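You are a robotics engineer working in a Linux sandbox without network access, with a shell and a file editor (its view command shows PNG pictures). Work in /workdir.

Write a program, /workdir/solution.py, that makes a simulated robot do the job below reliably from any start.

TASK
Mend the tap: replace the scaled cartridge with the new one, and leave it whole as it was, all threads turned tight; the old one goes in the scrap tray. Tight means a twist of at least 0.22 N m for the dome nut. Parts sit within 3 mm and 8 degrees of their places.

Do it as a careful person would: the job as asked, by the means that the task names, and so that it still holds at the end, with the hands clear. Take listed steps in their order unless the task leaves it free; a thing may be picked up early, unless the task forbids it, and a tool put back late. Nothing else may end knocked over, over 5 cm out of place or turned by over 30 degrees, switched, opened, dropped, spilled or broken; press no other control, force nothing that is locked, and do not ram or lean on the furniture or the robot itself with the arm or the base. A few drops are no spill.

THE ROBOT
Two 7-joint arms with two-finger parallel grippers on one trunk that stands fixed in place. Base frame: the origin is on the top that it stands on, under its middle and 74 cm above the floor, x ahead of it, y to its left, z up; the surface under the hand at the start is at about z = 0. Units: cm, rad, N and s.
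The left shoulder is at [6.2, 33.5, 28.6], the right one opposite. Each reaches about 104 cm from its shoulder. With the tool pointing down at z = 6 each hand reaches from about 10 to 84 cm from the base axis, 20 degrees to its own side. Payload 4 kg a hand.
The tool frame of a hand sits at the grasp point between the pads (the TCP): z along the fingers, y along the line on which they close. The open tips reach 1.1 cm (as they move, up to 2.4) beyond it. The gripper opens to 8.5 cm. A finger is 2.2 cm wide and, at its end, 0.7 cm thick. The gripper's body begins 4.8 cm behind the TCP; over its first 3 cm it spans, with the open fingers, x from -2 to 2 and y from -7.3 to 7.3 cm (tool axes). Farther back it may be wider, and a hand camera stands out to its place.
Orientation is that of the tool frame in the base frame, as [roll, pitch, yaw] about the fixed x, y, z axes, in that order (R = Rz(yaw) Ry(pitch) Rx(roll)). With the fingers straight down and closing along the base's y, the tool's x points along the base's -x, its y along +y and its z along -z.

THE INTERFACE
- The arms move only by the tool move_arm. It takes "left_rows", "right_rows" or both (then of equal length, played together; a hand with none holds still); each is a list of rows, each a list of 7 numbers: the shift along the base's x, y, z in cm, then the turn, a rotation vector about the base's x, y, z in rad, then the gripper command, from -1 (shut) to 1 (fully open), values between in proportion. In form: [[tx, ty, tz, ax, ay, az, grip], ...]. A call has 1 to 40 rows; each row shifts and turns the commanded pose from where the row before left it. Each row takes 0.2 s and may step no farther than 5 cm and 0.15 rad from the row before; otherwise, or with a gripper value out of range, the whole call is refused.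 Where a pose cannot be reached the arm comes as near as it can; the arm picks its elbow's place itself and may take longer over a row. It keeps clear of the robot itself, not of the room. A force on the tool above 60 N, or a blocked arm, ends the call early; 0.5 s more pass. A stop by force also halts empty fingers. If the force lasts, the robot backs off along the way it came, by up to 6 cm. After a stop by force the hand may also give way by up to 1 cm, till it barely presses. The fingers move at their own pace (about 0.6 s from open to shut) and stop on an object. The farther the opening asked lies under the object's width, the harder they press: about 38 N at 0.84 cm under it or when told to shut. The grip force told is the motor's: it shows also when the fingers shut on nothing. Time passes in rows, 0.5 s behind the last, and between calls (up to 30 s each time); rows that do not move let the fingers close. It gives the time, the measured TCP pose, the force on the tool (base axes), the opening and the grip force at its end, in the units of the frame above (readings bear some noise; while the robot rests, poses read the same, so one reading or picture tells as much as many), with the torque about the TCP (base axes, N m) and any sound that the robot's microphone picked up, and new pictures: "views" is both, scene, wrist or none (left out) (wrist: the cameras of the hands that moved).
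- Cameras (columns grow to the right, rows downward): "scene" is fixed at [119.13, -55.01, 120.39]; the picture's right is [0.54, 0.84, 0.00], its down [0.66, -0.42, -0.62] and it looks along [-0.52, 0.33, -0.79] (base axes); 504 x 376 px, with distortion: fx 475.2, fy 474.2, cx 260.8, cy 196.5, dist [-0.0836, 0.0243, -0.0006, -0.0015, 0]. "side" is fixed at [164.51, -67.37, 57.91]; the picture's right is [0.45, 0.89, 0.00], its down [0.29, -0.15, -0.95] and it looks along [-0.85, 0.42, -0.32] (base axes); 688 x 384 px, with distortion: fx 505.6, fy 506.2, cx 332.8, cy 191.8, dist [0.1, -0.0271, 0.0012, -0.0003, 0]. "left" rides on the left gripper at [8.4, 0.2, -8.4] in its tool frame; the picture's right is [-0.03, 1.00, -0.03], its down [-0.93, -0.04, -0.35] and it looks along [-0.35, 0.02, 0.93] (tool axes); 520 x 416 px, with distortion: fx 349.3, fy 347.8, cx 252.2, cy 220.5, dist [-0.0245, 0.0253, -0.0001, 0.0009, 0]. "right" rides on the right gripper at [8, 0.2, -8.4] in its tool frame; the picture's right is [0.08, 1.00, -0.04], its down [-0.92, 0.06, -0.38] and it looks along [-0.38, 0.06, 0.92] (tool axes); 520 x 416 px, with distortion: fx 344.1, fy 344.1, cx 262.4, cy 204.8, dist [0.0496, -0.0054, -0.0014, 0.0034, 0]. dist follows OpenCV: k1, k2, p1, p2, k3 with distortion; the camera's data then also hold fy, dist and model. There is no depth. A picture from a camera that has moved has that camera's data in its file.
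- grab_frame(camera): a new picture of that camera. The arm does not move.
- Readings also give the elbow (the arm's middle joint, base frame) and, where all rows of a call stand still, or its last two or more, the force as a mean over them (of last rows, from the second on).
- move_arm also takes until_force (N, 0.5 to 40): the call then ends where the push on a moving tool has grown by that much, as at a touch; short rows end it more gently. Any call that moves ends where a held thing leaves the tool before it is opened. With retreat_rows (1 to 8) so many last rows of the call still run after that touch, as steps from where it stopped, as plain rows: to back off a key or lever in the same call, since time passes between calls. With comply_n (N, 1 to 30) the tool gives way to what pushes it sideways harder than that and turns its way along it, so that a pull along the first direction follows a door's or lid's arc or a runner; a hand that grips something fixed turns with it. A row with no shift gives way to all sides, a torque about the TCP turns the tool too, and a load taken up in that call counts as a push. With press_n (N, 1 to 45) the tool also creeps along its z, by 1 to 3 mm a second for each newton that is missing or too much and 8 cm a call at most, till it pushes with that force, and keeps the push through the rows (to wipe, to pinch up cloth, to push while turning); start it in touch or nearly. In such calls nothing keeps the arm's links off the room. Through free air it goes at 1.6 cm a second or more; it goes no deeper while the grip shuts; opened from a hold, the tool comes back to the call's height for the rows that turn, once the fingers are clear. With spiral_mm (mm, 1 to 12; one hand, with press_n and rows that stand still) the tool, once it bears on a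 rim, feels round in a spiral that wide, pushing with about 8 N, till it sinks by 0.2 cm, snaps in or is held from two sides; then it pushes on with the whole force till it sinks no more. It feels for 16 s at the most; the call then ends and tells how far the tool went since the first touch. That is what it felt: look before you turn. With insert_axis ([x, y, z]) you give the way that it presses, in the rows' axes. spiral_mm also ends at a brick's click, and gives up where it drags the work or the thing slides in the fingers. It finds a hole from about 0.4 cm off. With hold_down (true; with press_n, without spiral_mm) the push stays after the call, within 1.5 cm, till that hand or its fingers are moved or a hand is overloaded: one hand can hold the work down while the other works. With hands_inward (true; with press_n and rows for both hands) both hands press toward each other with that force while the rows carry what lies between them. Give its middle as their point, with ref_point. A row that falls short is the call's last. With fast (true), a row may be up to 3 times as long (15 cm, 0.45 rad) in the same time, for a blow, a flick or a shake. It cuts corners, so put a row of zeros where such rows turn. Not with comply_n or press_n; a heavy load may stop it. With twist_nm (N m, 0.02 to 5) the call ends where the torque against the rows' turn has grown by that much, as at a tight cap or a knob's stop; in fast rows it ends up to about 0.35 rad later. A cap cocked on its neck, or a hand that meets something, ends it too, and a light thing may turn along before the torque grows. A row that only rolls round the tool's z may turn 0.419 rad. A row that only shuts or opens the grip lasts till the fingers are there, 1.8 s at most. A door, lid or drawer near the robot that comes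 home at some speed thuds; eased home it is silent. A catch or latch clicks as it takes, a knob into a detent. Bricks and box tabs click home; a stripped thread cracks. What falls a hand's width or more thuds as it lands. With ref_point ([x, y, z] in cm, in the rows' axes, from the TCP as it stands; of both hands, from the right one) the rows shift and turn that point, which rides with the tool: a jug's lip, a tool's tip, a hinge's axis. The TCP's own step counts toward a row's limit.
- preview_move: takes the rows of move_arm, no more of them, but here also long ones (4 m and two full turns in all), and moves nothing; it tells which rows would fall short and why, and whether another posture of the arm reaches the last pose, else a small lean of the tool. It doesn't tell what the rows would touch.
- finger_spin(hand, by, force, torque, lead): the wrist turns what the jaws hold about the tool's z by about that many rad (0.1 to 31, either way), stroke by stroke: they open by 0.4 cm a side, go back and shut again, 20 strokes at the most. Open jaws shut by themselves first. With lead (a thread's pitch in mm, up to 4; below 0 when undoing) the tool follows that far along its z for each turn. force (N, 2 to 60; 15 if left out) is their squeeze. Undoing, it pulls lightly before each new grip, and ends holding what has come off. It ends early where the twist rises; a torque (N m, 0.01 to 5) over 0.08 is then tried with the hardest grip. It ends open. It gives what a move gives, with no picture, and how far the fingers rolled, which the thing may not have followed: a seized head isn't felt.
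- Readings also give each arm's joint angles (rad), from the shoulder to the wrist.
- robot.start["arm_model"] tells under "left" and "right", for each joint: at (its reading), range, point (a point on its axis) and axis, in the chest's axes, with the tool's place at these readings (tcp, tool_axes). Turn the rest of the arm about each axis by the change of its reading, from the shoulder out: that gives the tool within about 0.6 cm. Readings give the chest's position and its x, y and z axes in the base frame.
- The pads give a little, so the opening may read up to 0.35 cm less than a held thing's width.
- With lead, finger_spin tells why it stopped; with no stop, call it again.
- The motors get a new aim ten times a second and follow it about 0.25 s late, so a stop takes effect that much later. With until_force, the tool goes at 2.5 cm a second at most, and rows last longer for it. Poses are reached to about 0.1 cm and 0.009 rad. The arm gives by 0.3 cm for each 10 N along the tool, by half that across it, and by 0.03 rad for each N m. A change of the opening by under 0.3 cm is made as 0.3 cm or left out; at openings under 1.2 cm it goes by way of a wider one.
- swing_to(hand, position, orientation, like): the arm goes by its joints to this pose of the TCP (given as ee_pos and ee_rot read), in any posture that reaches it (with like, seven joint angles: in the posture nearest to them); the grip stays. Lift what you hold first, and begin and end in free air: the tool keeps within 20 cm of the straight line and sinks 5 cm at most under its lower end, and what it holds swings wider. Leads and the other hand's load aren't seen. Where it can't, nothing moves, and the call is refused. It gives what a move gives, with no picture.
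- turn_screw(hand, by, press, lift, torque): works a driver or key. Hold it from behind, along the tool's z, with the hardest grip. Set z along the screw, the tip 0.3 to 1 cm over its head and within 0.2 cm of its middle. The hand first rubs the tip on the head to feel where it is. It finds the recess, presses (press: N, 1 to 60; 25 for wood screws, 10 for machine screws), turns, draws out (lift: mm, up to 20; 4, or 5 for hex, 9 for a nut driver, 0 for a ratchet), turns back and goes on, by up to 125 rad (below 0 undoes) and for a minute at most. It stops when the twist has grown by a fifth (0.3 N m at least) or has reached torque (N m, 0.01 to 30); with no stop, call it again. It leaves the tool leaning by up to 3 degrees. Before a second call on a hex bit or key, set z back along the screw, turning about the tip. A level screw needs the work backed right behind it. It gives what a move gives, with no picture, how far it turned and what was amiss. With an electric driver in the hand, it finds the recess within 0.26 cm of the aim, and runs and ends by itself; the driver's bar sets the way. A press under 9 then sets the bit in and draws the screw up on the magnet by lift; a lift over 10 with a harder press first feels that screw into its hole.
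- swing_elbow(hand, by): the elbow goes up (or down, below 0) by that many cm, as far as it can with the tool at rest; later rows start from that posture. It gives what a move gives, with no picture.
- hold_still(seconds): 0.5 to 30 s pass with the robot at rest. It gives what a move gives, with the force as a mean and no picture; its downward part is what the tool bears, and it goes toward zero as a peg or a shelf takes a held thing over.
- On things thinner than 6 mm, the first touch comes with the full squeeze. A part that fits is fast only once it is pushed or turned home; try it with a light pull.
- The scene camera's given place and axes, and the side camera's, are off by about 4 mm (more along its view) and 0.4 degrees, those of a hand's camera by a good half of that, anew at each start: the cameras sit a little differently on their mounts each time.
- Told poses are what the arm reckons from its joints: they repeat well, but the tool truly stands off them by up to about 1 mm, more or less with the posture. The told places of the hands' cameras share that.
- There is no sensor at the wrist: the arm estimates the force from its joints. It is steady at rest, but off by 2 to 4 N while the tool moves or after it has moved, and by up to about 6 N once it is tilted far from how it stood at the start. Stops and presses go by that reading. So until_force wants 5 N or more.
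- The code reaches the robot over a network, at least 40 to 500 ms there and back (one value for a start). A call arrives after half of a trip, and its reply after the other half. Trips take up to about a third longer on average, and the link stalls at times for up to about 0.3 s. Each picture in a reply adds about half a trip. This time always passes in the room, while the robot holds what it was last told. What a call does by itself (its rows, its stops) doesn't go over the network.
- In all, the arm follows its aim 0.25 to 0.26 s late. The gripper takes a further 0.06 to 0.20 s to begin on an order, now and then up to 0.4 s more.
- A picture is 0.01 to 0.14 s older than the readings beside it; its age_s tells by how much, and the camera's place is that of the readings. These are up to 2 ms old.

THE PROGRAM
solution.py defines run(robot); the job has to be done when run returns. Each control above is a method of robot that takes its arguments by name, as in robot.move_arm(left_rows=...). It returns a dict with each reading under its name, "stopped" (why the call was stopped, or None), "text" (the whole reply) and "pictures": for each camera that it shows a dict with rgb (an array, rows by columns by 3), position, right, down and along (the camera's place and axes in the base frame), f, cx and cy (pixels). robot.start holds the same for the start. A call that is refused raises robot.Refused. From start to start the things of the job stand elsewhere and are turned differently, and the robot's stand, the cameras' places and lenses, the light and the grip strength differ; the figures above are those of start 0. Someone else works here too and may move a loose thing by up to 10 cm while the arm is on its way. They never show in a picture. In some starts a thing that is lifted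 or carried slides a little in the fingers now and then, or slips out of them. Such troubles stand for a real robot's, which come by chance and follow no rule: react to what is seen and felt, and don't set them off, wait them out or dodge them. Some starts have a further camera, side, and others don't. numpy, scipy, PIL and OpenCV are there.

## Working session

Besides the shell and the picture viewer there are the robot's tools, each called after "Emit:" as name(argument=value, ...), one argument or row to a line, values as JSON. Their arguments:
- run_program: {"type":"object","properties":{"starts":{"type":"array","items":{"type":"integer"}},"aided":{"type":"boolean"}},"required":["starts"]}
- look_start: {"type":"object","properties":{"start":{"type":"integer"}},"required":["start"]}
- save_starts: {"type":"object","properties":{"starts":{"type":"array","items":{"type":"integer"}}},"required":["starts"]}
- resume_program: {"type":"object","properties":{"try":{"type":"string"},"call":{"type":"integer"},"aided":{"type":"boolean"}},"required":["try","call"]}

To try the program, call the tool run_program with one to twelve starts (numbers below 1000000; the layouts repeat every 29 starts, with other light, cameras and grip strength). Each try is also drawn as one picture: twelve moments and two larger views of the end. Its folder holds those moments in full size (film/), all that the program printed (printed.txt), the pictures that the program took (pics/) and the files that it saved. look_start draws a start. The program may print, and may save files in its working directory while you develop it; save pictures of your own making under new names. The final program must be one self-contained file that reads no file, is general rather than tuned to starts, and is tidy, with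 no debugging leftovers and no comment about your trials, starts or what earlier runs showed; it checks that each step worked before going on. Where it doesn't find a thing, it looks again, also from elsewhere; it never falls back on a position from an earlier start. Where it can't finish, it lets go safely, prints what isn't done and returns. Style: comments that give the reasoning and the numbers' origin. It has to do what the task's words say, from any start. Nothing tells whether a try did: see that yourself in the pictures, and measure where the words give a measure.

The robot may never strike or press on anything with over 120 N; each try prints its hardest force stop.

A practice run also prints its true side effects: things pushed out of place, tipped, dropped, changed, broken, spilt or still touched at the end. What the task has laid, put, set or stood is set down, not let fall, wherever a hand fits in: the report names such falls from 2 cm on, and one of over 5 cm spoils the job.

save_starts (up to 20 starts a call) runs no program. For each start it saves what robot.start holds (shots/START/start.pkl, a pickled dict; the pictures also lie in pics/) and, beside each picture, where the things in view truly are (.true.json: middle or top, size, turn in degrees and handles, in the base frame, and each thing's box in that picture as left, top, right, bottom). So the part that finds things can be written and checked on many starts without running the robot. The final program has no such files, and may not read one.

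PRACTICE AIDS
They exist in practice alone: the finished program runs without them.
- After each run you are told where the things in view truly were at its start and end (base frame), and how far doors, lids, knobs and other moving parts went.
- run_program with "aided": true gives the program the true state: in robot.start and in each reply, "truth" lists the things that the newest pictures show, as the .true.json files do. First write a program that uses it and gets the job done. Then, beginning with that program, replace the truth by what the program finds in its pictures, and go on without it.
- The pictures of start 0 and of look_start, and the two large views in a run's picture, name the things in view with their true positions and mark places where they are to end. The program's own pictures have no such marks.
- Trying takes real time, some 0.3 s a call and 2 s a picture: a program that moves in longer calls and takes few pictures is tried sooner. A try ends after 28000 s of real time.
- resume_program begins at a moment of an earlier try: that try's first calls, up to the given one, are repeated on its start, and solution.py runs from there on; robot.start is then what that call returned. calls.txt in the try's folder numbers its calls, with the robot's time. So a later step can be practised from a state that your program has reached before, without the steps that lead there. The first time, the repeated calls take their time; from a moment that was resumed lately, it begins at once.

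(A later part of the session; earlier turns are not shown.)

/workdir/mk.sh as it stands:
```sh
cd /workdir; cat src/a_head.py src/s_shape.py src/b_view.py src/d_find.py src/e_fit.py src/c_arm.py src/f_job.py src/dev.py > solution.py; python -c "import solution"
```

```bash
cd /workdir && sed -n 780,1100p src/f_job.py
```

```text
                self.park(part)
            elif abs(turned) > 8 * DEG:
                self.rise()
            else:
                self.take(part, seen, self.grip_pose(part, seen, turn_z(turned) @ tool.axes))
                self.rise()
                return
        raise Failed(f"the {part.name} is not to be got hold of")

    def over_seat(self, part):
        """How high the held part is over its seat."""
        return (self.worker.pose * part.held).origin[2] - self.seat(part).origin[2]

    def work_in(self, part, sunk, force):
        """Push the held part on, twisting it to and fro ever wider while it sticks; True once it has sunk."""
        arm, twist = self.worker, 0
        if self.over_seat(part) < sunk:
            return True
        for angle in (0, 4, -4, 11, -11, 0):
            arm.step(spin=(angle - twist) * DEG * UP, turn_stride=0.03)
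            arm.bear(force)
            twist = angle
            note('work_in', angle, self.over_seat(part))
            if self.over_seat(part) < sunk:
                break
        arm.move(Pose(arm.pose.origin, arm.aim.axes), stride=0.5)
        return self.over_seat(part) < sunk

    def put_on(self, part, sunk, force):
        """Lower the held part onto the tap till it is less than `sunk` over its seat."""
        arm, seat = self.worker, self.seat(part)
        if part is self.nut:
            seat.axes = turn_z((arm.aim * part.held).yaw)
        tool = seat * part.held.inverse()
        arm.move(tool.moved((part.entry * self.scale + 0.8) * UP), stride=1.0)
        for _ in range(2):  # brushing the rim ends a move too
            if self.over_seat(part) > sunk and not arm.feel(arm.aim.moved(-(self.over_seat(part) + 0.8) * UP)):
                raise Failed(f"the {part.name} misses the tap")
            note('put_on', part.name, self.over_seat(part))
        if not self.work_in(part, sunk, force):
            # It bears on the rim. Feeling round comes last, as it may drag the tap along.
            if not arm.step(press_n=force, spiral_mm=4, insert_axis=[0, 0, -1])["stopped"]:
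                # A push that was not cut short is still in the commanded pose.
                arm.aim = arm.pose.moved((arm.tare[2] - arm.force[2]) / 18 * UP)
                arm.move(arm.pose, stride=0.5)
            note('spiral', part.name, self.over_seat(part), (arm.pose.origin - tool.origin)[:2])
            if not self.work_in(part, sunk + 0.1, force):
                raise Failed(f"the {part.name} does not go on")
        part.proud = self.over_seat(part)

    # The dome nut

    def stroke_middle(self):
        """The roll that keeps the camera away from the other hand, as far as the wrist allows."""
        out = self.worker.outward(self.tap.origin)
        return out + np.clip(wrap(bearing(self.hold.axes[:, 2]) - out), -100 * DEG, 100 * DEG)

    def regrip_nut(self, tool):
        arm, width = self.worker, self.nut.width * self.scale
        if arm.opening < width:
            arm.move(Pose(arm.pose.origin, arm.aim.axes))
            arm.jaws(width + 1.0)
        arm.raise_elbow()
        arm.move(tool)
        if not arm.grip(width):
            raise Failed(f"the jaws shut to {arm.width:.1f} cm, which is not the dome nut")
        self.helper.read(arm.reply)
        note('holding', self.helper.force - self.helper.tare)
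        if self.helper.force[2] - self.helper.tare[2] < HOLD / 2:
            raise Failed("the second hand has lost its hold")

    def unscrew(self):
        """Each stroke also draws up by 0.4 cm. The thread holds that (7 N) till the nut is free."""
        arm = self.worker
        start = arm.aim
        for stroke in range(1, 16):
            before = arm.pose.origin[2]
            arm.step((0.4 if stroke > 4 else LEAD) * UP, STROKE * UP)
            note('undo', stroke, arm.pose.origin[2] - before)
            if arm.pose.origin[2] - before > 0.25 and not arm.feel(arm.aim.moved(1.0 * UP)):
                if arm.width > self.nut.width * self.scale - 0.4:
                    return
            self.regrip_nut(start.moved(stroke * LEAD * UP))
        raise Failed("the dome nut does not come free")

    def tighten(self, idle):
        """Turn on by small steps; True once the twist is surely enough. Readings under load
        scatter by up to 0.27 N m, so the mean of the last few must clear twice its error."""
        arm, twists = self.worker, []
        axis, yaw = arm.pose.origin, self.tap.yaw
        for count in range(1, 31):
            # Holding the nut in its place keeps the tap from swivelling round the other hand.
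            arm.step(0.7 * (axis - arm.pose.origin), (-0.3 if twists and twists[-1] > 0.55 else -3) * DEG * UP)
            twists.append(arm.twist - idle)
            if any(np.mean(twists[-last:]) > TIGHT + 0.55 / np.sqrt(last) for last in range(4, count + 1)):
                note('tighten', idle, np.array(twists))
                return True
            if count % 6 == 0:
                self.check_tap()
                if abs(wrap(self.tap.yaw - yaw)) > 8 * DEG:
                    break
        note('tighten weak', idle, np.array(twists))
        return np.mean(twists) > TIGHT  # the pads slip, so this is all that they can give

    def screw_on(self, roll):
        arm = self.worker
        start = Pose(arm.pose.origin, tool_axes(roll))
        self.regrip_nut(start)
        idle = [arm.twist]  # what is read while the nut runs freely
        for stroke in range(1, 17):
            arm.step(-0.3 * UP)  # 5 N keep the nut on its thread
            # A stop takes 0.25 s, so the strokes slow down where the thread (3 turns) may end.
            stopped = arm.step(-LEAD * UP, -STROKE * UP, turn_stride=0.14 if stroke < 8 else 0.07,
                               twist_nm=0.5)["stopped"]
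            note('do up', stroke, arm.pose.origin - start.origin)
            if not stopped:
                idle.append(arm.twist)
            again = start.moved(-min(stroke, 10) * LEAD * UP)
            self.regrip_nut(again)
            if stopped or stroke > 10:
                if self.tighten(np.median(idle)):
                    return
                self.regrip_nut(again)
        raise Failed("the dome nut does not come tight")

    # The steps

    def remove(self, part):
        """Take a part off the tap while the other hand holds that down."""
        self.over_tap()
        felt = self.gauge(part)
        self.rise()
        if not felt:
            self.lose(part)
            raise Failed(f"the {part.name} is not on the tap")
        pose = self.seat(part).moved(part.proud * UP)
        if part is self.nut:
            self.hold_tap()
            self.open_for(part)
            self.over_tap(self.stroke_middle() - STROKE / 2)
            arm, axes = self.worker, self.worker.aim.axes
        else:
            arm, axes = self.pulling_grip(part)
            self.hand_over(arm)
            arm.travel(self.lifted(self.grip_pose(part, pose, axes)))
            self.open_for(part)
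            self.hold_tap()
            self.check_tap()
        pose = self.seat(part).moved(part.proud * UP)
        self.take(part, pose, self.grip_pose(part, pose, axes))
        free = at_height(arm.pose.origin, arm.pose.origin[2] + part.entry + 2.5 - part.proud)
        if part is self.nut:
            self.unscrew()
            arm.step(4 * UP, stride=0.5)
        else:
            if part is not self.lever:
                arm.draw(part.entry * self.scale - part.proud, self.tap.origin, 0.9 - part.proud)
            # The arm stretches by 2 cm before a fit of 36 N gives.
            arm.step(free - arm.aim.origin, stride=0.2)
            if arm.pose.origin[2] < free[2] - 0.5 or arm.width < part.width - 0.5:
                raise Failed(f"the {part.name} does not come off")
        self.mounted.remove(part)
        self.rise()
        self.let_tap_go()
        self.look()

    def take_off(self, part):
        if part in self.mounted:
            self.remove(part)
            self.park(part)

    def scrap_cartridge(self):
        old = self.old
        if old in self.mounted:
            self.remove(old)
        else:
            old.astray = True
            self.find(old)
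            if self.troubles > 2 and flat_distance(old.pose([0, 0, 3]), self.tray) < 5:
                return
            self.retrieve(old)
        self.put_in_tray(old)
        self.find_tray()
        self.hand_over(self.fitter)
        if flat_distance(old.pose.origin, self.tray) > 5:
            raise Failed("the old cartridge is not in the tray")

    def push_on(self, part, sunk, force, tolerance):
        if not part.unchecked:
            self.take_off(part)
            self.fetch(part)
            self.over_tap((self.seat(part) * part.held.inverse()).yaw)
            self.put_on(part, sunk, force)
            self.mounted.append(part)
            self.release(part)
            part.unchecked = True
        self.over_tap(self.worker.aim.yaw)
        part.unchecked = False
        self.check_home(part, 0.2 if self.push_home(part) else tolerance)

    def fit_nut(self):
        nut = self.nut
        if not nut.unchecked:
            self.take_off(nut)
            self.fetch(nut)
            self.over_tap()
            self.hold_tap()
            roll = self.stroke_middle() + STROKE / 2
            self.over_tap(roll)
            self.put_on(nut, 0.9, 8)
            self.mounted.append(nut)
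            self.screw_on(roll)
            nut.unchecked, nut.proud = True, 0.0
            self.release(nut)
            self.let_tap_go()
        self.over_tap()
        nut.unchecked = False
        self.check_home(nut, 0.15)

    # When a step has failed

    def lose(self, part):
        """A part has fallen; the search for it begins under the hand."""
        part.held, part.pose = None, Pose(at_height(self.worker.pose.origin, self.level), np.eye(3))
        part.astray, self.fallen = True, part
        if part in self.mounted:
            self.mounted.remove(part)

    def let_go(self):
        """Free both hands and lift them. A part that is held and comes free is parked."""
        arm = self.worker
        load = next((part for part in self.parts if part.held is not None), None)
        arm.move(arm.pose, stride=0.5)
        if load and arm.width < 1.8:
            self.lose(load)
        elif load:
            on_tap = flat_distance(arm.pose.origin, self.tap.origin) < 2 and self.over_seat(load) < load.entry
            # One that sticks is left there, since pulling harder would lift the tap.
            stays = on_tap and (load in self.mounted or arm.feel(arm.aim.moved(load.entry * UP), force=10))
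            self.mounted = [part for part in self.mounted if part is not load] + [load] * bool(stays)
            if stays:
                load.held = None
        if arm.opening < arm.width - 0.5 and not (load and load.held):
            arm.jaws(arm.width + 1.6)
        if arm.pose.origin[2] < self.safe - 1:
            self.rise()
        if self.helper.pose.origin[2] < 30:
            self.let_tap_go()
        self.helper.travel(self.helper.resting)
        if load and load.held:
            self.park(load)
            load.astray = True  # it may not have been upright to begin with
        self.hand_over(self.fitter)

    def recover(self):
        if not self.tap_score:
            return
        self.let_go()
        try:
            self.over_tap()
        except Failed:
            self.worker.travel(self.worker.resting)
            _, middle, yaw = find_slab(next(self.look_round()))
            self.tap = Pose(at_height(middle, self.level), turn_z(yaw))
            self.measure_tap()
            self.over_tap()
        part, self.fallen = self.fallen, None
        if part:
            if flat_distance(part.pose.origin, self.tap.origin) < 6 and self.gauge(part):
                self.mounted.append(part)
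                part.pose, part.astray = None, False
            self.rise()
            if part.pose:
                self.find(part)
                # It must not lie where the hands work on the tap.
                if flat_distance(part.pose.origin, self.tap.origin) < 15 and part is not self.old:
                    self.fetch(part)
                    self.park(part)

    def retire(self):
        """End with nothing in the hands, and both of them out of the way."""
        troubles = (Failed, self.robot.Refused)
        if self.tap_score:
            with contextlib.suppress(*troubles):
                self.let_go()
            for part in self.parts:
                if part.held is not None:
                    with contextlib.suppress(*troubles):
                        self.put_in_tray(part)
        for arm in self.arms:
            if arm.pose.origin[2] > 18:  # over the tap's height
                with contextlib.suppress(*troubles):
                    arm.travel(arm.resting)


def run(robot):
    job = Job(robot)
    steps = [("find the things", job.survey),
             ("take the lever off", lambda: job.take_off(job.lever)),
             ("take the dome nut off", lambda: job.take_off(job.nut)),
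             ("put the old cartridge in the tray", job.scrap_cartridge),
             ("fit the new cartridge", lambda: job.push_on(job.new, 0.5, 20, 0.2)),
             ("tighten the dome nut", job.fit_nut),
             ("fit the lever", lambda: job.push_on(job.lever, 0.7, 15, 0.05))]
    while steps and job.troubles < 6:
        name, step = steps[0]
        try:
            if job.troubles:
                job.recover()
            step()
            steps, job.troubles = steps[1:], 0
        except (Failed, robot.Refused) as trouble:
            print(f"Trouble with '{name}': {trouble}")
            note('TROUBLE', name, trouble)
            job.troubles += 1
    job.retire()
    print("Not done: " + "; ".join(name for name, _ in steps) if steps else "The tap is mended.")
```

```bash
cd /workdir && cat src/b_view.py src/d_find.py src/e_fit.py src/dev.py
```

```text
# ---------------------------------------------------------------- pictures

class View:
    """A picture with its camera: `axes` holds right, down and along as columns."""

    def __init__(self, picture):
        self.rgb = cv2.GaussianBlur(np.asarray(picture["rgb"], np.float32), (0, 0), 0.6)
        self.position = np.array(picture["position"], float)
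        self.axes = np.array([picture["right"], picture["down"], picture["along"]], float).T
        self.focal = np.array([picture["f"], picture.get("fy", picture["f"])], float)
        self.centre = np.array([picture["cx"], picture["cy"]], float)
        self.dist = np.array(picture.get("dist", np.zeros(5)), float)
        self.clear = np.ones(self.rgb.shape[:2], np.float32)  # 0 where the fingers are in the way
        # Colours are judged by ratios, which shadows and exposure leave alone.
        red, green, blue = np.moveaxis(np.log(self.rgb + 12), 2, 0)
        self.redness, self.blueness = red - green, blue - red
        # For edges, shade counts as much as light, and hue more than brightness.
        tones = 170 * np.log(self.rgb + 40)
        self.tones = 2.5 * tones - 1.5 * tones.mean(axis=2, keepdims=True)

    def slopes(self):
        """How the tones change along the rows and down the columns."""
        smooth = cv2.GaussianBlur(self.tones, (0, 0), 1.0)
        return [cv2.Sobel(smooth, -1, *order) / 4 for order in ((1, 0), (0, 1))]

    def project(self, points, mount=None):
        """Pixels of points. `mount` shifts and turns the camera, in its own axes."""
        local = (points - self.position) @ self.axes
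        if mount is not None:
            local = (local - mount[:3]) @ turn(mount[3:])
        depth = np.maximum(local[..., 2], 1e-3)
        x, y = local[..., 0] / depth, local[..., 1] / depth
        k1, k2, p1, p2, k3 = self.dist
        r2 = np.minimum(x * x + y * y, 2.0)  # the lens model folds back far outside the picture
        gain = 1 + r2 * (k1 + r2 * (k2 + r2 * k3)) + 2 * np.clip(p1 * y + p2 * x, -0.1, 0.1)
        return np.stack([x * gain + p2 * r2, y * gain + p1 * r2], axis=-1) * self.focal + self.centre

    def unproject(self, pixels, z):
        """Where the rays through pixels meet the level z."""
        flat = (np.reshape(pixels, (-1, 1, 2)) - self.centre) / self.focal
        flat = cv2.undistortPoints(flat, np.eye(3), self.dist)[:, 0]
        rays = np.c_[flat, np.ones(len(flat))] @ self.axes.T
        return self.position + rays * ((z - self.position[2]) / np.minimum(rays[:, 2:], -1e-3))

    def remount(self, mount):
        self.position, self.axes = self.position + self.axes @ mount[:3], self.axes @ turn(mount[3:])

    def hide(self, points):
        pixels = np.clip(self.project(points), -5000, 5000).astype(np.int32)
        cv2.fillConvexPoly(self.clear, cv2.convexHull(pixels), 0)


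def sample(image, pixels):
    """Values of an image at a 2-d array of pixels; 0 outside."""
    return cv2.remap(image.astype(np.float32), pixels.astype(np.float32), None, cv2.INTER_LINEAR)


# ---------------------------------------------------------------- finding things roughly

CELL = 0.5


def table_grid(z):
    """Points over all that the arms reach."""
    x, y = np.meshgrid(np.arange(-10, 105, CELL), np.arange(-75, 75, CELL))
    return np.dstack([x, y, np.full_like(x, z)])


def blobs(view, mask, z):
    """For each patch of a mask, as if it lay at the level z: middle, sides, and if it is cut off."""
    mask = (mask & (view.clear > 0)).astype(np.uint8)
    rim = cv2.erode(view.clear, np.ones((5, 5)), borderValue=0) == 0
    for contour in cv2.findContours(mask, cv2.RETR_EXTERNAL, cv2.CHAIN_APPROX_NONE)[0]:
        if len(contour) >= 12:
            outline = view.unproject(contour, z)[:, :2].astype(np.float32)
            middle, sides, _ = cv2.minAreaRect(outline)
            yield at_height(middle, z), sorted(sides), rim[contour[:, 0, 1], contour[:, 0, 0]].any()


def see_cartridge(view, table, limits=(0.45, 0.3)):
    """Blue patches of the cartridge's size: its body is 3.3 wide and looks up to 9 long."""
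    for limit in limits:
        found = [middle for middle, (narrow, wide), _ in blobs(view, view.blueness > limit, table + 2.3)
                 if 1.8 < narrow < 5.5 and 2.8 < wide < 11]
        if found:
            return found
    return []


def key_direction(view, foot, scale):
    """The key is the one patch on the cartridge's shoulder that is not blue. Where the collar
    hides it, the collar is that patch, which is right within 30 degrees."""
    angles = np.arange(0, 360, 2) * DEG
    rings = np.multiply.outer([1.3, 1.4, 1.5], heading(angles)) + 3.2 * UP
    blue = sample(view.blueness, view.project(foot + scale * rings)).mean(axis=0)
    return angles[sum(np.roll(blue, step) for step in range(-5, 6)).argmin()]


def see_tray(view, table):
    """Red squares of the tray's size (13 cm). The wood is reddish too and glare whitens the tray,
    so several limits are tried. One that is cut off counts if all its sides still show."""
    for limit in (0.85, 0.7, 0.55, 0.4, 0.3):
        found = [middle for middle, (narrow, wide), cut in blobs(view, view.redness > limit, table + 1.8)
                 if 11 < narrow and wide < 17.5 and wide - narrow < (1.2 if cut else 3)]
        if found:
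            return found
    return []


def agreed(sightings):
    """Places in reach, those first that most views agree on. What is not on the table scatters."""
    left = np.array([point for point in sightings if np.linalg.norm(point) < 105]).reshape(-1, 3)
    places = []
    while len(left):
        near = cdist(left, left) < 2.5
        best = near[near.sum(axis=1).argmax()]
        places.append((left[best].mean(axis=0), best.sum()))
        left = left[~best]
    return places


def speckle(view):
    """1 where the picture is grey and grainy in every direction, as granite is and wood is not."""
    light = np.log(view.rgb.mean(axis=2) + 25)
    grain = np.sqrt(np.maximum(cv2.cornerMinEigenVal(light, 5), 0))
    return np.clip(cv2.medianBlur(grain, 5) / 0.02 - 0.6, 0, 1)


def find_slab(views):
    """The middle and the long direction of the granite slab, and how well it stands out."""
    grid = table_grid(3.0)
    total = count = 0
    for view in views:
        pixels = view.project(grid)
        # Glare says nothing either way.
        seen = view.clear * (cv2.blur(view.rgb.min(axis=2), (5, 5)) < 235)
        total, count = total + sample(speckle(view) * seen, pixels), count + sample(seen, pixels)
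    grainy = total / (count + 0.7)
    offsets = np.dstack(np.meshgrid(*[np.arange(-28, 29) * CELL] * 2))
    best = (-1.0, None, None)
    for yaw in np.arange(0, 180, 3) * DEG:
        beyond = (np.abs(offsets @ turn_z(yaw)[:2, :2]) - [9.4, 6.0]).max(axis=2)
        inside, border = (beyond < 0) & (beyond > -3), (beyond > 0) & (beyond < 2.5)
        match = cv2.filter2D(grainy, -1, inside / inside.sum() - border / border.sum())
        if match.max() > best[0]:
            best = (match.max(), grid.reshape(-1, 3)[match.argmax()], yaw)
    return best


def busy_places(views, spots, count):
    """The spots with the most edges round them, no two of them close together."""
    total = seen = 0
    for view in views:
        slope = sum(np.linalg.norm(slope, axis=2) for slope in view.slopes)
        clear = cv2.erode(view.clear, np.ones((9, 9)))
        pixels = view.project(spots + 1.5 * UP)[None]
        total = total + sample(cv2.blur((slope > 30) * clear, (31, 31)), pixels)[0]
        seen = seen + sample(clear, pixels)[0]
    busy, places = total / (seen + 1), []
    for _ in range(min(count, len(spots))):
        places.append(spots[busy.argmax()])
        busy[flat_distance(spots, places[-1]) < 2.9] = -1
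    return places


def bare_wood(view, probes):
    """Where a view shows bare table. Its colour is learnt at probes, most of which lie on it."""
    tint = cv2.blur(np.dstack([view.redness, view.blueness]), (5, 5))
    pixels = view.project(probes)[None]
    tints = sample(tint, pixels)[sample(view.clear, pixels) > 0.99]
    # Wood is the warmer half of what is there, and clearly warmer than granite, paper or tiles.
    tints = tints[tints[:, 1] < min(-0.25, np.median(tints[:, 1]) + 0.05)] if len(tints) else tints
    if len(tints) < 0.1 * len(probes):
        return np.zeros_like(view.clear)
    wood = np.median(tints, axis=0)
    return view.clear * (np.linalg.norm(tint - wood, axis=2) < 0.3 * np.linalg.norm(wood))


def depth(mask):
    """How far (cm) each cell of a map lies inside a mask."""
    return np.minimum(cv2.distanceTransform(mask, cv2.DIST_L2, 5), 1000) * CELL


class Table:
    """A map of the bare table, and of what else stands on it besides the job's own things."""

    def __init__(self, views, things):
        grid = table_grid(0.0)
        self.corner = grid[0, 0, :2]
        ring = heading(np.arange(0, 360, 10) * DEG)
        probes = np.vstack([middle + radius * ring for middle, _ in things for radius in (11, 14)])
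        votes = sum(sample(bare_wood(view, probes), view.project(grid)) for view in views)
        bare = cv2.medianBlur((votes > 2.5).astype(np.uint8), 5)
        self.bare = depth(bare) - depth(1 - bare)
        # Holes in the table's outline may be tall, as the leaflet is; outside it is free air.
        holes = np.zeros_like(bare)
        contours = cv2.findContours(bare, cv2.RETR_EXTERNAL, cv2.CHAIN_APPROX_SIMPLE)[0]
        if contours:
            cv2.fillConvexPoly(holes, cv2.convexHull(max(contours, key=cv2.contourArea)), 1)
        holes[votes > 1.5] = 0
        for middle, radius in things:
            holes[flat_distance(grid, middle) < radius] = 0
        holes = cv2.morphologyEx(holes, cv2.MORPH_OPEN, np.ones((9, 9)))
        self.open = depth(1 - holes) - depth(holes)

    def at(self, image, points):
        return sample(image, (np.reshape(points, (1, -1, 3))[..., :2] - self.corner) / CELL)[0]

    def bare_radius(self, points):
        return self.at(self.bare, points)

    def gap(self, body, slope=0.0):
        """How far the balls that hang under the leaflet's height (27 cm) are from tall things,
        whose faces are taken to lean away by `slope`."""
        gaps = self.at(self.open, body[:, :3]) + slope * body[:, 2] - body[:, 3]
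        return gaps[body[:, 2] - body[:, 3] < 28].min(initial=np.inf)

# ---------------------------------------------------------------- fitting outlines

def outline(view, shape, pose, scale, masked=True):
    """Points on the visible edges of a shape, 2 px apart, with their normals in the picture."""
    points, normals = [np.zeros((0, 3))], [np.zeros((0, 2))]
    clear = cv2.erode(np.maximum(view.clear, not masked), np.ones((7, 7)), borderValue=0)
    for piece, crisp in reversed(shape):
        pixels = view.project(pose(piece * scale))
        ring = cv2.convexHull(pixels.astype(np.float32), returnPoints=False).ravel()
        ring = np.r_[ring, ring[0]]
        sides = np.diff(pixels[ring], axis=0)
        lengths = np.linalg.norm(sides, axis=1) + 1e-9
        run = np.r_[0, np.cumsum(lengths)]
        marks = np.arange(1, min(run[-1], 4000), 2)
        if crisp and len(marks):
            side = np.searchsorted(run, marks) - 1
            edge = np.stack([np.interp(marks, run, column) for column in piece[ring].T], axis=1)
            seen = sample(clear, view.project(pose(edge * scale))[None])[0] > 0.99
            points.append(edge[seen])
            normals.append((sides / lengths[:, None])[side[seen], ::-1] * [1, -1])
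        # A piece hides those before it in the list, but not an edge that it shares with them.
        cover = np.zeros_like(clear)
        cv2.fillConvexPoly(cover, np.clip(pixels[ring], -5000, 5000).round().astype(np.int32), 1)
        clear *= 1 - cv2.erode(cover, np.ones((3, 3)))
    return np.vstack(points), np.vstack(normals)


def edges_across(view, pixels, normals, span):
    """Offsets (px) and strengths (0 to 1) of the edges that lie along each normal."""
    steps = np.arange(-span - 2, span + 3)
    colours = sample(view.tones, pixels[:, None] + steps[:, None] * normals[:, None])
    # Averaging along the outline keeps a true edge and evens out the granite's grain.
    colours = cv2.blur(colours, (1, 7))
    slope = np.linalg.norm(colours[:, 2:] - colours[:, :-2], axis=2)
    before, here, after = slope[:, :-2], slope[:, 1:-1], slope[:, 2:]
    peak = (here > before) & (here >= after)
    offsets = steps[2:-2] + peak * (after - before) / np.maximum(4 * here - 2 * (before + after), 1e-6)
    return offsets, peak * here ** 2 / (here ** 2 + 30.0 ** 2)


class Fit:
    """Lays a shape's outline on the edges in some views.

    `slack` tells how far each unknown may be off: shift (3, cm), turn (3, rad), scale, and the
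    camera's shift and turn on its bracket (6). `search` is how far off (cm) an edge may lie.
    `score` is the share of the outline that found an edge. `closure` is that share in the
    direction where it is least, so a chance fit along another thing's straight edge lacks it.
    """

    def __init__(self, views, shape, pose, scale, slack, search, frame=np.eye(3)):
        self.views, self.shape, self.first, self.first_scale = views, shape, pose, scale
        self.slack, self.frame = np.r_[slack, np.zeros(13 - len(slack))], frame
        self.unknowns = np.zeros(13)
        for distance in (search, search / 2, 0.1):
            self.refine(distance)
        self.pose, self.scale, self.mount = self.state(self.unknowns)

    def state(self, unknowns):
        change = unknowns * self.slack
        pose = self.first.moved(self.frame @ change[:3], self.frame @ change[3:6])
        return pose, self.first_scale + change[6], change[7:]

    def pixels(self, view, points, unknowns):
        pose, scale, mount = self.state(unknowns)
        return view.project(pose(points * scale), mount)

    def refine(self, distance):
        pose, scale, _ = self.state(self.unknowns)
        per_cm = np.mean([view.focal[0] / np.linalg.norm(pose.origin - view.position)
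                          for view in self.views])
        span, rows = int(distance * per_cm) + 3, []
        for view in self.views:
            points, normals = outline(view, self.shape, pose, scale)
            if len(points) < 20:
                continue
            pixels = self.pixels(view, points, self.unknowns)
            slopes = [((self.pixels(view, points, self.unknowns + nudge) - pixels) * normals).sum(1) / 1e-3
                      for nudge in 1e-3 * np.eye(13)]
            rows.append((np.transpose(slopes), *edges_across(view, pixels, normals, span)))
        if not rows:
            self.score = self.closure = 0.0
            return
        slopes, offsets, strengths = (np.vstack(part) for part in zip(*rows))
        step = np.zeros(13)
        # Each point is drawn to the edges near it; the nearness shrinks till the true one is left.
        for blur in np.geomspace(span / 2, 0.7, 20):
            pulls = strengths * np.exp(-0.5 * ((offsets - (slopes @ step)[:, None]) / blur) ** 2)
            pull = pulls.sum(axis=1) + 1e-9
            # Neighbouring points share their errors, hence the small weight against the slack.
            weighted = slopes.T * (0.1 * pull / (pull + 0.3) / blur ** 2)
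            step = np.linalg.solve(weighted @ slopes + np.eye(13),
                                   weighted @ ((pulls * offsets).sum(axis=1) / pull) - self.unknowns)
        self.unknowns, self.score = self.unknowns + step, pull.sum() / (len(pull) + 15)
        facing = np.cos(bearing(slopes.T)[:, None] - np.arange(0, 180, 10) * DEG) ** 2
        self.closure = (pull @ facing / (facing.sum(axis=0) + 8)).min()


def best_fit(fits):
    return max(fits, key=lambda fit: fit.score, default=None)


def scan(views, shape, poses, scale, shifts):
    """Tries a shape at each pose and shift; gives the poses, those on the clearest edges first."""
    found = []
    for pose in poses:
        edges, shown = np.zeros((2, len(shifts)))
        for view in views:
            points, normals = (part[::2] for part in outline(view, shape, pose, scale, masked=False))
            if len(points) >= 10:
                pixels = view.project(pose(points * scale) + shifts[:, None])
                across = sum(sample(slope, pixels) * part[:, None] for slope, part in zip(view.slopes, normals.T))
                strength = (cv2.blur(across, (4, 1)) ** 2).sum(axis=2)
                seen = sample(view.clear, pixels)
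                edges += (seen * strength / (strength + 20.0 ** 2)).sum(axis=1)
                shown += seen.sum(axis=1)
        # A shape that is mostly hidden must not win on the little that shows.
        scores = edges / (shown + 25 * len(views))
        if scores.any():
            found.append((scores.max(), pose.moved(shifts[scores.argmax()])))
    return [pose for _, pose in sorted(found, key=lambda item: -item[0])]


def square(radius, pitch):
    """Level shifts on a grid."""
    ticks = np.arange(-radius, radius + pitch / 2, pitch)
    return np.array(list(itertools.product(ticks, ticks, [0.0])))


# ======================================================= DEV WRAPPER
import pickle, sys, time as _time, traceback
class Proxy:
    def __init__(s,r):
        s.r=r; s.start=dict(r.start); s.Refused=r.Refused; s.n=0; s.last=dict(r.start); s.T={}; s.C={}; s.calls=0; s.upd(r.start); s.log=open('log.txt','w')
        pickle.dump(dict(r.start),open('start.pkl','wb'))
    def upd(s,rep):
        for t in rep.get('truth') or []:
            s.T[t['name']]=t
            if 'centre' in t: s.C[t['name']]=t
    def tr(s,rep):
        o=[]
        for t in rep.get('truth') or []:
            if not any(w in t['name'] for w in('tap body','lever','nut','cartr','tray')): continue
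            v=(t.get('centre') or t.get('top'),t.get('yaw'),t.get('tilt')); n=t['name']+str('top' in t)
            if s.__dict__.setdefault('seen',{}).get(n)!=v: o.append('%s %s y%s t%s'%(t['name'].replace('mixer tap ',''),*v))
            s.seen[n]=v
        return ' | '.join(o)
    def __getattr__(s,name):
        f=getattr(s.r,name)
        def g(**k):
            fr=sys._getframe(1); st=[]
            while fr and fr.f_code.co_name not in('run','_run0'):
                if not fr.f_code.co_name.startswith('<'): st.append(fr.f_code.co_name)
                fr=fr.f_back
            st=st[::-1]; s.calls+=1
            try: rep=f(**k)
            except s.Refused as e:
                print(s.calls,'REFUSED',name,'/'.join(st),str(e)[:300],{a:np.round(b,2).tolist() for a,b in k.items() if a in('position','like')},file=s.log,flush=True); raise
            s.upd(rep); s.last.update(rep)
            h=k.get('hand') or k.get('camera') or ('left' if 'left_rows' in k else 'right')
            tag=''
            if name=='grab_frame':
                tag='%03d_%s'%(s.n,'-'.join([x for x in st if x not in('picture','look','step')][-3:])); s.n+=1
                P=dict(rep['pictures'][h]); P['rgb']=cv2.imencode('.png',np.asarray(P['rgb']))[1]
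                pickle.dump(dict(P=P,cam=h,truth=rep.get('truth'),pos=s.last.get(h+'_ee_pos'),rot=s.last.get(h+'_ee_rot'),width=s.last.get(h+'_grip_width')),open(tag+'.pkl','wb'))
                print(s.calls,'PIC',tag,s.tr(rep),file=s.log,flush=True)
            elif h+'_ee_pos' in rep:
                ex=[l[:230] for l in rep['text'].split('\n') if l and not l.startswith(('left_','right_','chest','time_s')) and 'joints allow' not in l and 'as much as was asked; the' not in l and name!='grab_frame']
                R=Rotation.from_euler('xyz',rep[h+'_ee_rot']).as_matrix()
                print(s.calls,rep['time_s'],'/'.join(st[-3:]),h[0],rep[h+'_ee_pos'],'roll',round(bearing(R[:,0])/DEG,1),'F',rep[h+'_force'],'T',rep[h+'_wrist_torque'][2],'w',rep[h+'_grip_width'],'g',round(rep[h+'_grasp_force']),
                      np.round(rep[h+'_joint angles'],1).tolist() if name!='move_arm' or 'turn_stride' in k or abs(np.sum(k[h+'_rows'],axis=0)[5])>1 else '',{a:b for a,b in k.items() if a in('until_force','press_n','twist_nm','spiral_mm')} or '',tag[:3],ex or '',file=s.log,flush=True)
            return rep
        return g
_run0=run
def run(robot):
    global PX,print
    PX=Proxy(robot); t=_time.process_time()
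    try: _run0(PX)
    except Exception: print(traceback.format_exc(),file=PX.log,flush=True); print('CRASH',traceback.format_exc()[-200:])
    print('calls',PX.calls,'pics',PX.n,'cpu',round(_time.process_time()-t))
def note(*a):
    a=[np.round(x,2).tolist() if isinstance(x,(np.ndarray,float,np.floating)) else x for x in a]
    print('##',*a,file=PX.log,flush=True)

def true_pose(part,k):
    t=PX.C.get({'lever':'tap lever','old cartridge':'scaled cartridge'}.get(part.name,part.name))
    if t is None: return Pose([0,0,0],np.eye(3))
    R=turn_z(t['yaw']*DEG); dx={'lever':2.84,'dome nut':0}.get(part.name,0.13)*k
    P=Pose(at_height(np.array(t['centre'])-dx*R[:,0],t['foot_top_z'][0]),R); P.t=t.get('tilt'); return P
def tap_error(P):
    b=PX.C.get('mixer tap body')
    if b is None: return ''
    k=b['size'][0]/17.7; R=turn_z(b['yaw']*DEG)
    return '%s %.1f'%((P.origin-at_height(b['centre'],b['foot_top_z'][0])+1.85*k*R[:,0]).round(2).tolist(),wrap(P.yaw-b['yaw']*DEG)/DEG)
def off(tool,a,b):
    return '%s %s %s'%(((b.origin-a.origin)@tool.axes).round(2).tolist(),(Rotation.from_matrix(b.axes@a.axes.T).as_rotvec()@tool.axes/DEG).round().astype(int).tolist(),getattr(b,'t',''))
def pull_log(arm,part):
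    o=[]; t=arm.force[2]
    for i in range(7):
        rep=arm.step(0.3*UP,stride=0.2); o.append('%.0f%s'%(t-arm.force[2],'p'*('pop' in rep['text'])))
    note('PULL',part.name,*o)

def miss(part,fit,k):
    t=PX.C.get({'lever':'tap lever','old cartridge':'scaled cartridge'}.get(part.name,part.name))
    if not t or not fit: return ''
    c=fit.pose(np.array({'lever':[2.84,0,1.15],'dome nut':[0,0,1.4]}.get(part.name,[.13,0,3.2]))*k)
    return 'MISS %.1f true %s y%s t%s'%(np.linalg.norm(c-t['centre']),t['centre'],t['yaw'],t['tilt'])
```

```bash
cd /workdir && cat lg.sh ctx.sh ed.py mkdrop.sh; ls; ls runs 2>/dev/null | tail -30
```

```text
# lg.sh run from to : log lines between call numbers
awk -v a=$2 -v b=$3 '/^[0-9]+ /{n=$1} n>=a && n<=b' runs/$1/log.txt | sed 's/; the commanded pose is now the measured one/;cmd=meas/; s#/step##; s/  */ /g; s/, /,/g' | cut -c1-${4:-200}
# ctx.sh run pattern before after [nth] [width]
n=$(grep -n "$2" runs/$1/log.txt | sed -n "${5:-1}p" | cut -d: -f1); sed -n "$((n-$3)),$((n+$4))p" runs/$1/log.txt | sed 's/; the commanded pose is now the measured one//; s#/step##; s/  */ /g; s/, /,/g; s/stopped in row/STOP/; s/([a-z]* hand): //; s/the torque grew by the amount asked/twist/' | cut -c1-${6:-175}
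def sub(fn,a,b,cnt=1):
    fn='/workdir/src/'+fn+'.py'; s=open(fn).read(); assert a in s,(fn,a); open(fn,'w').write(s.replace(a,b,cnt))
def between(fn,a,b,new):
    fn='/workdir/src/'+fn+'.py'; s=open(fn).read(); i=s.index(a); j=s.index(b,i) if b else len(s); open(fn,'w').write(s[:i]+new+s[j:])
# mkdrop.sh starts... : solution.py = real job, but the drop experiment on these starts
cd /workdir; sh mk.sh; cat src/x_drop.py >> solution.py
python -c "
import sys; from tools import *
print('KEYS=',[round(float(load(int(n))['left_ee_pos'][0]),2) for n in sys.argv[1:]])" "$@" >> solution.py; python -c "import solution"; tail -1 solution.py
base2.py
base3.py
base_explore.py
calib.py
ctx.sh
ds.py
ds2.py
ed.py
kin.py
last.sh
lg.sh
mk.sh
mkdrop.sh
mkx.py
mock.py
off.py
pics
runs
shots
solution.py
src
src_v1
src_v3
src_v4
start0
t1.py
t10.py
t11.py
t12.py
t13.py
t14.py
t2.py
t3.py
t4.py
t5.py
t6.py
t7.py
t8.py
t9.py
tools.py
v
x1.py
x2.py
x3.py
030_start25
030_start26
030_start27
030_start28
030_start5
031_start5
032_start0
032_start1
032_start10
032_start11
032_start19
032_start22
032_start24
032_start3
032_start4
032_start6
032_start7
032_start8
033_start1
033_start10
033_start12
033_start13
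033_start18
033_start21
033_start23
033_start26
033_start27
033_start5
033_start7
033_start9
```

```bash
cd /workdir && cat runs/033_start21/printed.txt; grep -n "TROUBLE\|## undo\|## gauge\|## tap\|## put_on" runs/033_start21/log.txt | cut -c1-170 | sed -n 28,80p
```

```text
Trouble with 'take the dome nut off': the left arm was stopped: stopped in row 8 (left hand): the held thing left the tool; the commanded pose is now the measured one
Trouble with 'take the dome nut off': the left arm was stopped: stopped in row 15 (left hand): the held thing left the tool; the commanded pose is now the measured one
The tap is mended.
calls 574 pics 56 cpu 18
270:## gauge dome nut 0.51
278:## tap 1.04 moved [-0.0, -0.0, 0.0] err [-0.03, 0.0, 0.09] -0.4
291:## tap 1.13 moved [-0.03, 0.02, 0.0] err [-0.06, 0.02, 0.09] -0.4
296:## undo 1 0.02
305:## undo 2 0.0
312:## undo 3 0.0
319:## undo 4 -0.03
327:## undo 5 0.3
352:## tap 0.94 moved [-0.01, -0.01, 0.0] err [-0.07, 0.01, 0.09] -0.4
356:## gauge old cartridge 0.01
369:## tap 1.05 moved [0.03, -0.08, 0.0] err [-0.04, -0.07, 0.09] -0.7
377:## tap 0.93 moved [-0.01, 0.01, 0.0] err [-0.05, -0.05, 0.09] -0.7
475:## tap 1.02 moved [-0.01, 0.06, 0.0] err [-0.06, 0.01, 0.09] -0.3
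478:## put_on new cartridge 0.09
479:## put_on new cartridge 0.09
484:## tap 1.05 moved [-0.01, 0.02, 0.0] err [-0.07, 0.03, 0.09] -0.3
488:## gauge new cartridge 0.02
500:## gauge new cartridge 0.01
503:## tap 1.07 moved [-0.0, -0.0, 0.0] err [-0.07, 0.03, 0.09] -0.3
525:## tap 0.99 moved [0.04, -0.03, 0.0] err [-0.03, -0.0, 0.09] -0.4
534:## tap 1.0 moved [0.01, -0.01, 0.0] err [-0.02, -0.01, 0.09] -0.4
546:## tap 0.9 moved [-0.04, 0.02, 0.0] err [-0.05, 0.01, 0.09] -0.5
549:## put_on dome nut 0.67
550:## put_on dome nut 0.67
648:## tap 1.06 moved [0.0, -0.04, 0.0] err [-0.05, -0.03, 0.09] -0.4
652:## gauge dome nut 0.0
655:## tap 1.08 moved [0.03, -0.0, 0.0] err [-0.02, -0.03, 0.09] -0.5
676:## tap 1.08 moved [-0.04, 0.06, 0.0] err [-0.05, 0.03, 0.09] -0.4
679:## put_on lever 1.56
681:## put_on lever 1.49
694:## tap 0.92 moved [-0.01, -0.0, 0.0] err [-0.06, 0.03, 0.09] -0.3
698:## gauge lever 0.11
709:## gauge lever 0.02
712:## tap 0.94 moved [0.03, -0.02, 0.0] err [-0.03, 0.01, 0.09] -0.3
```

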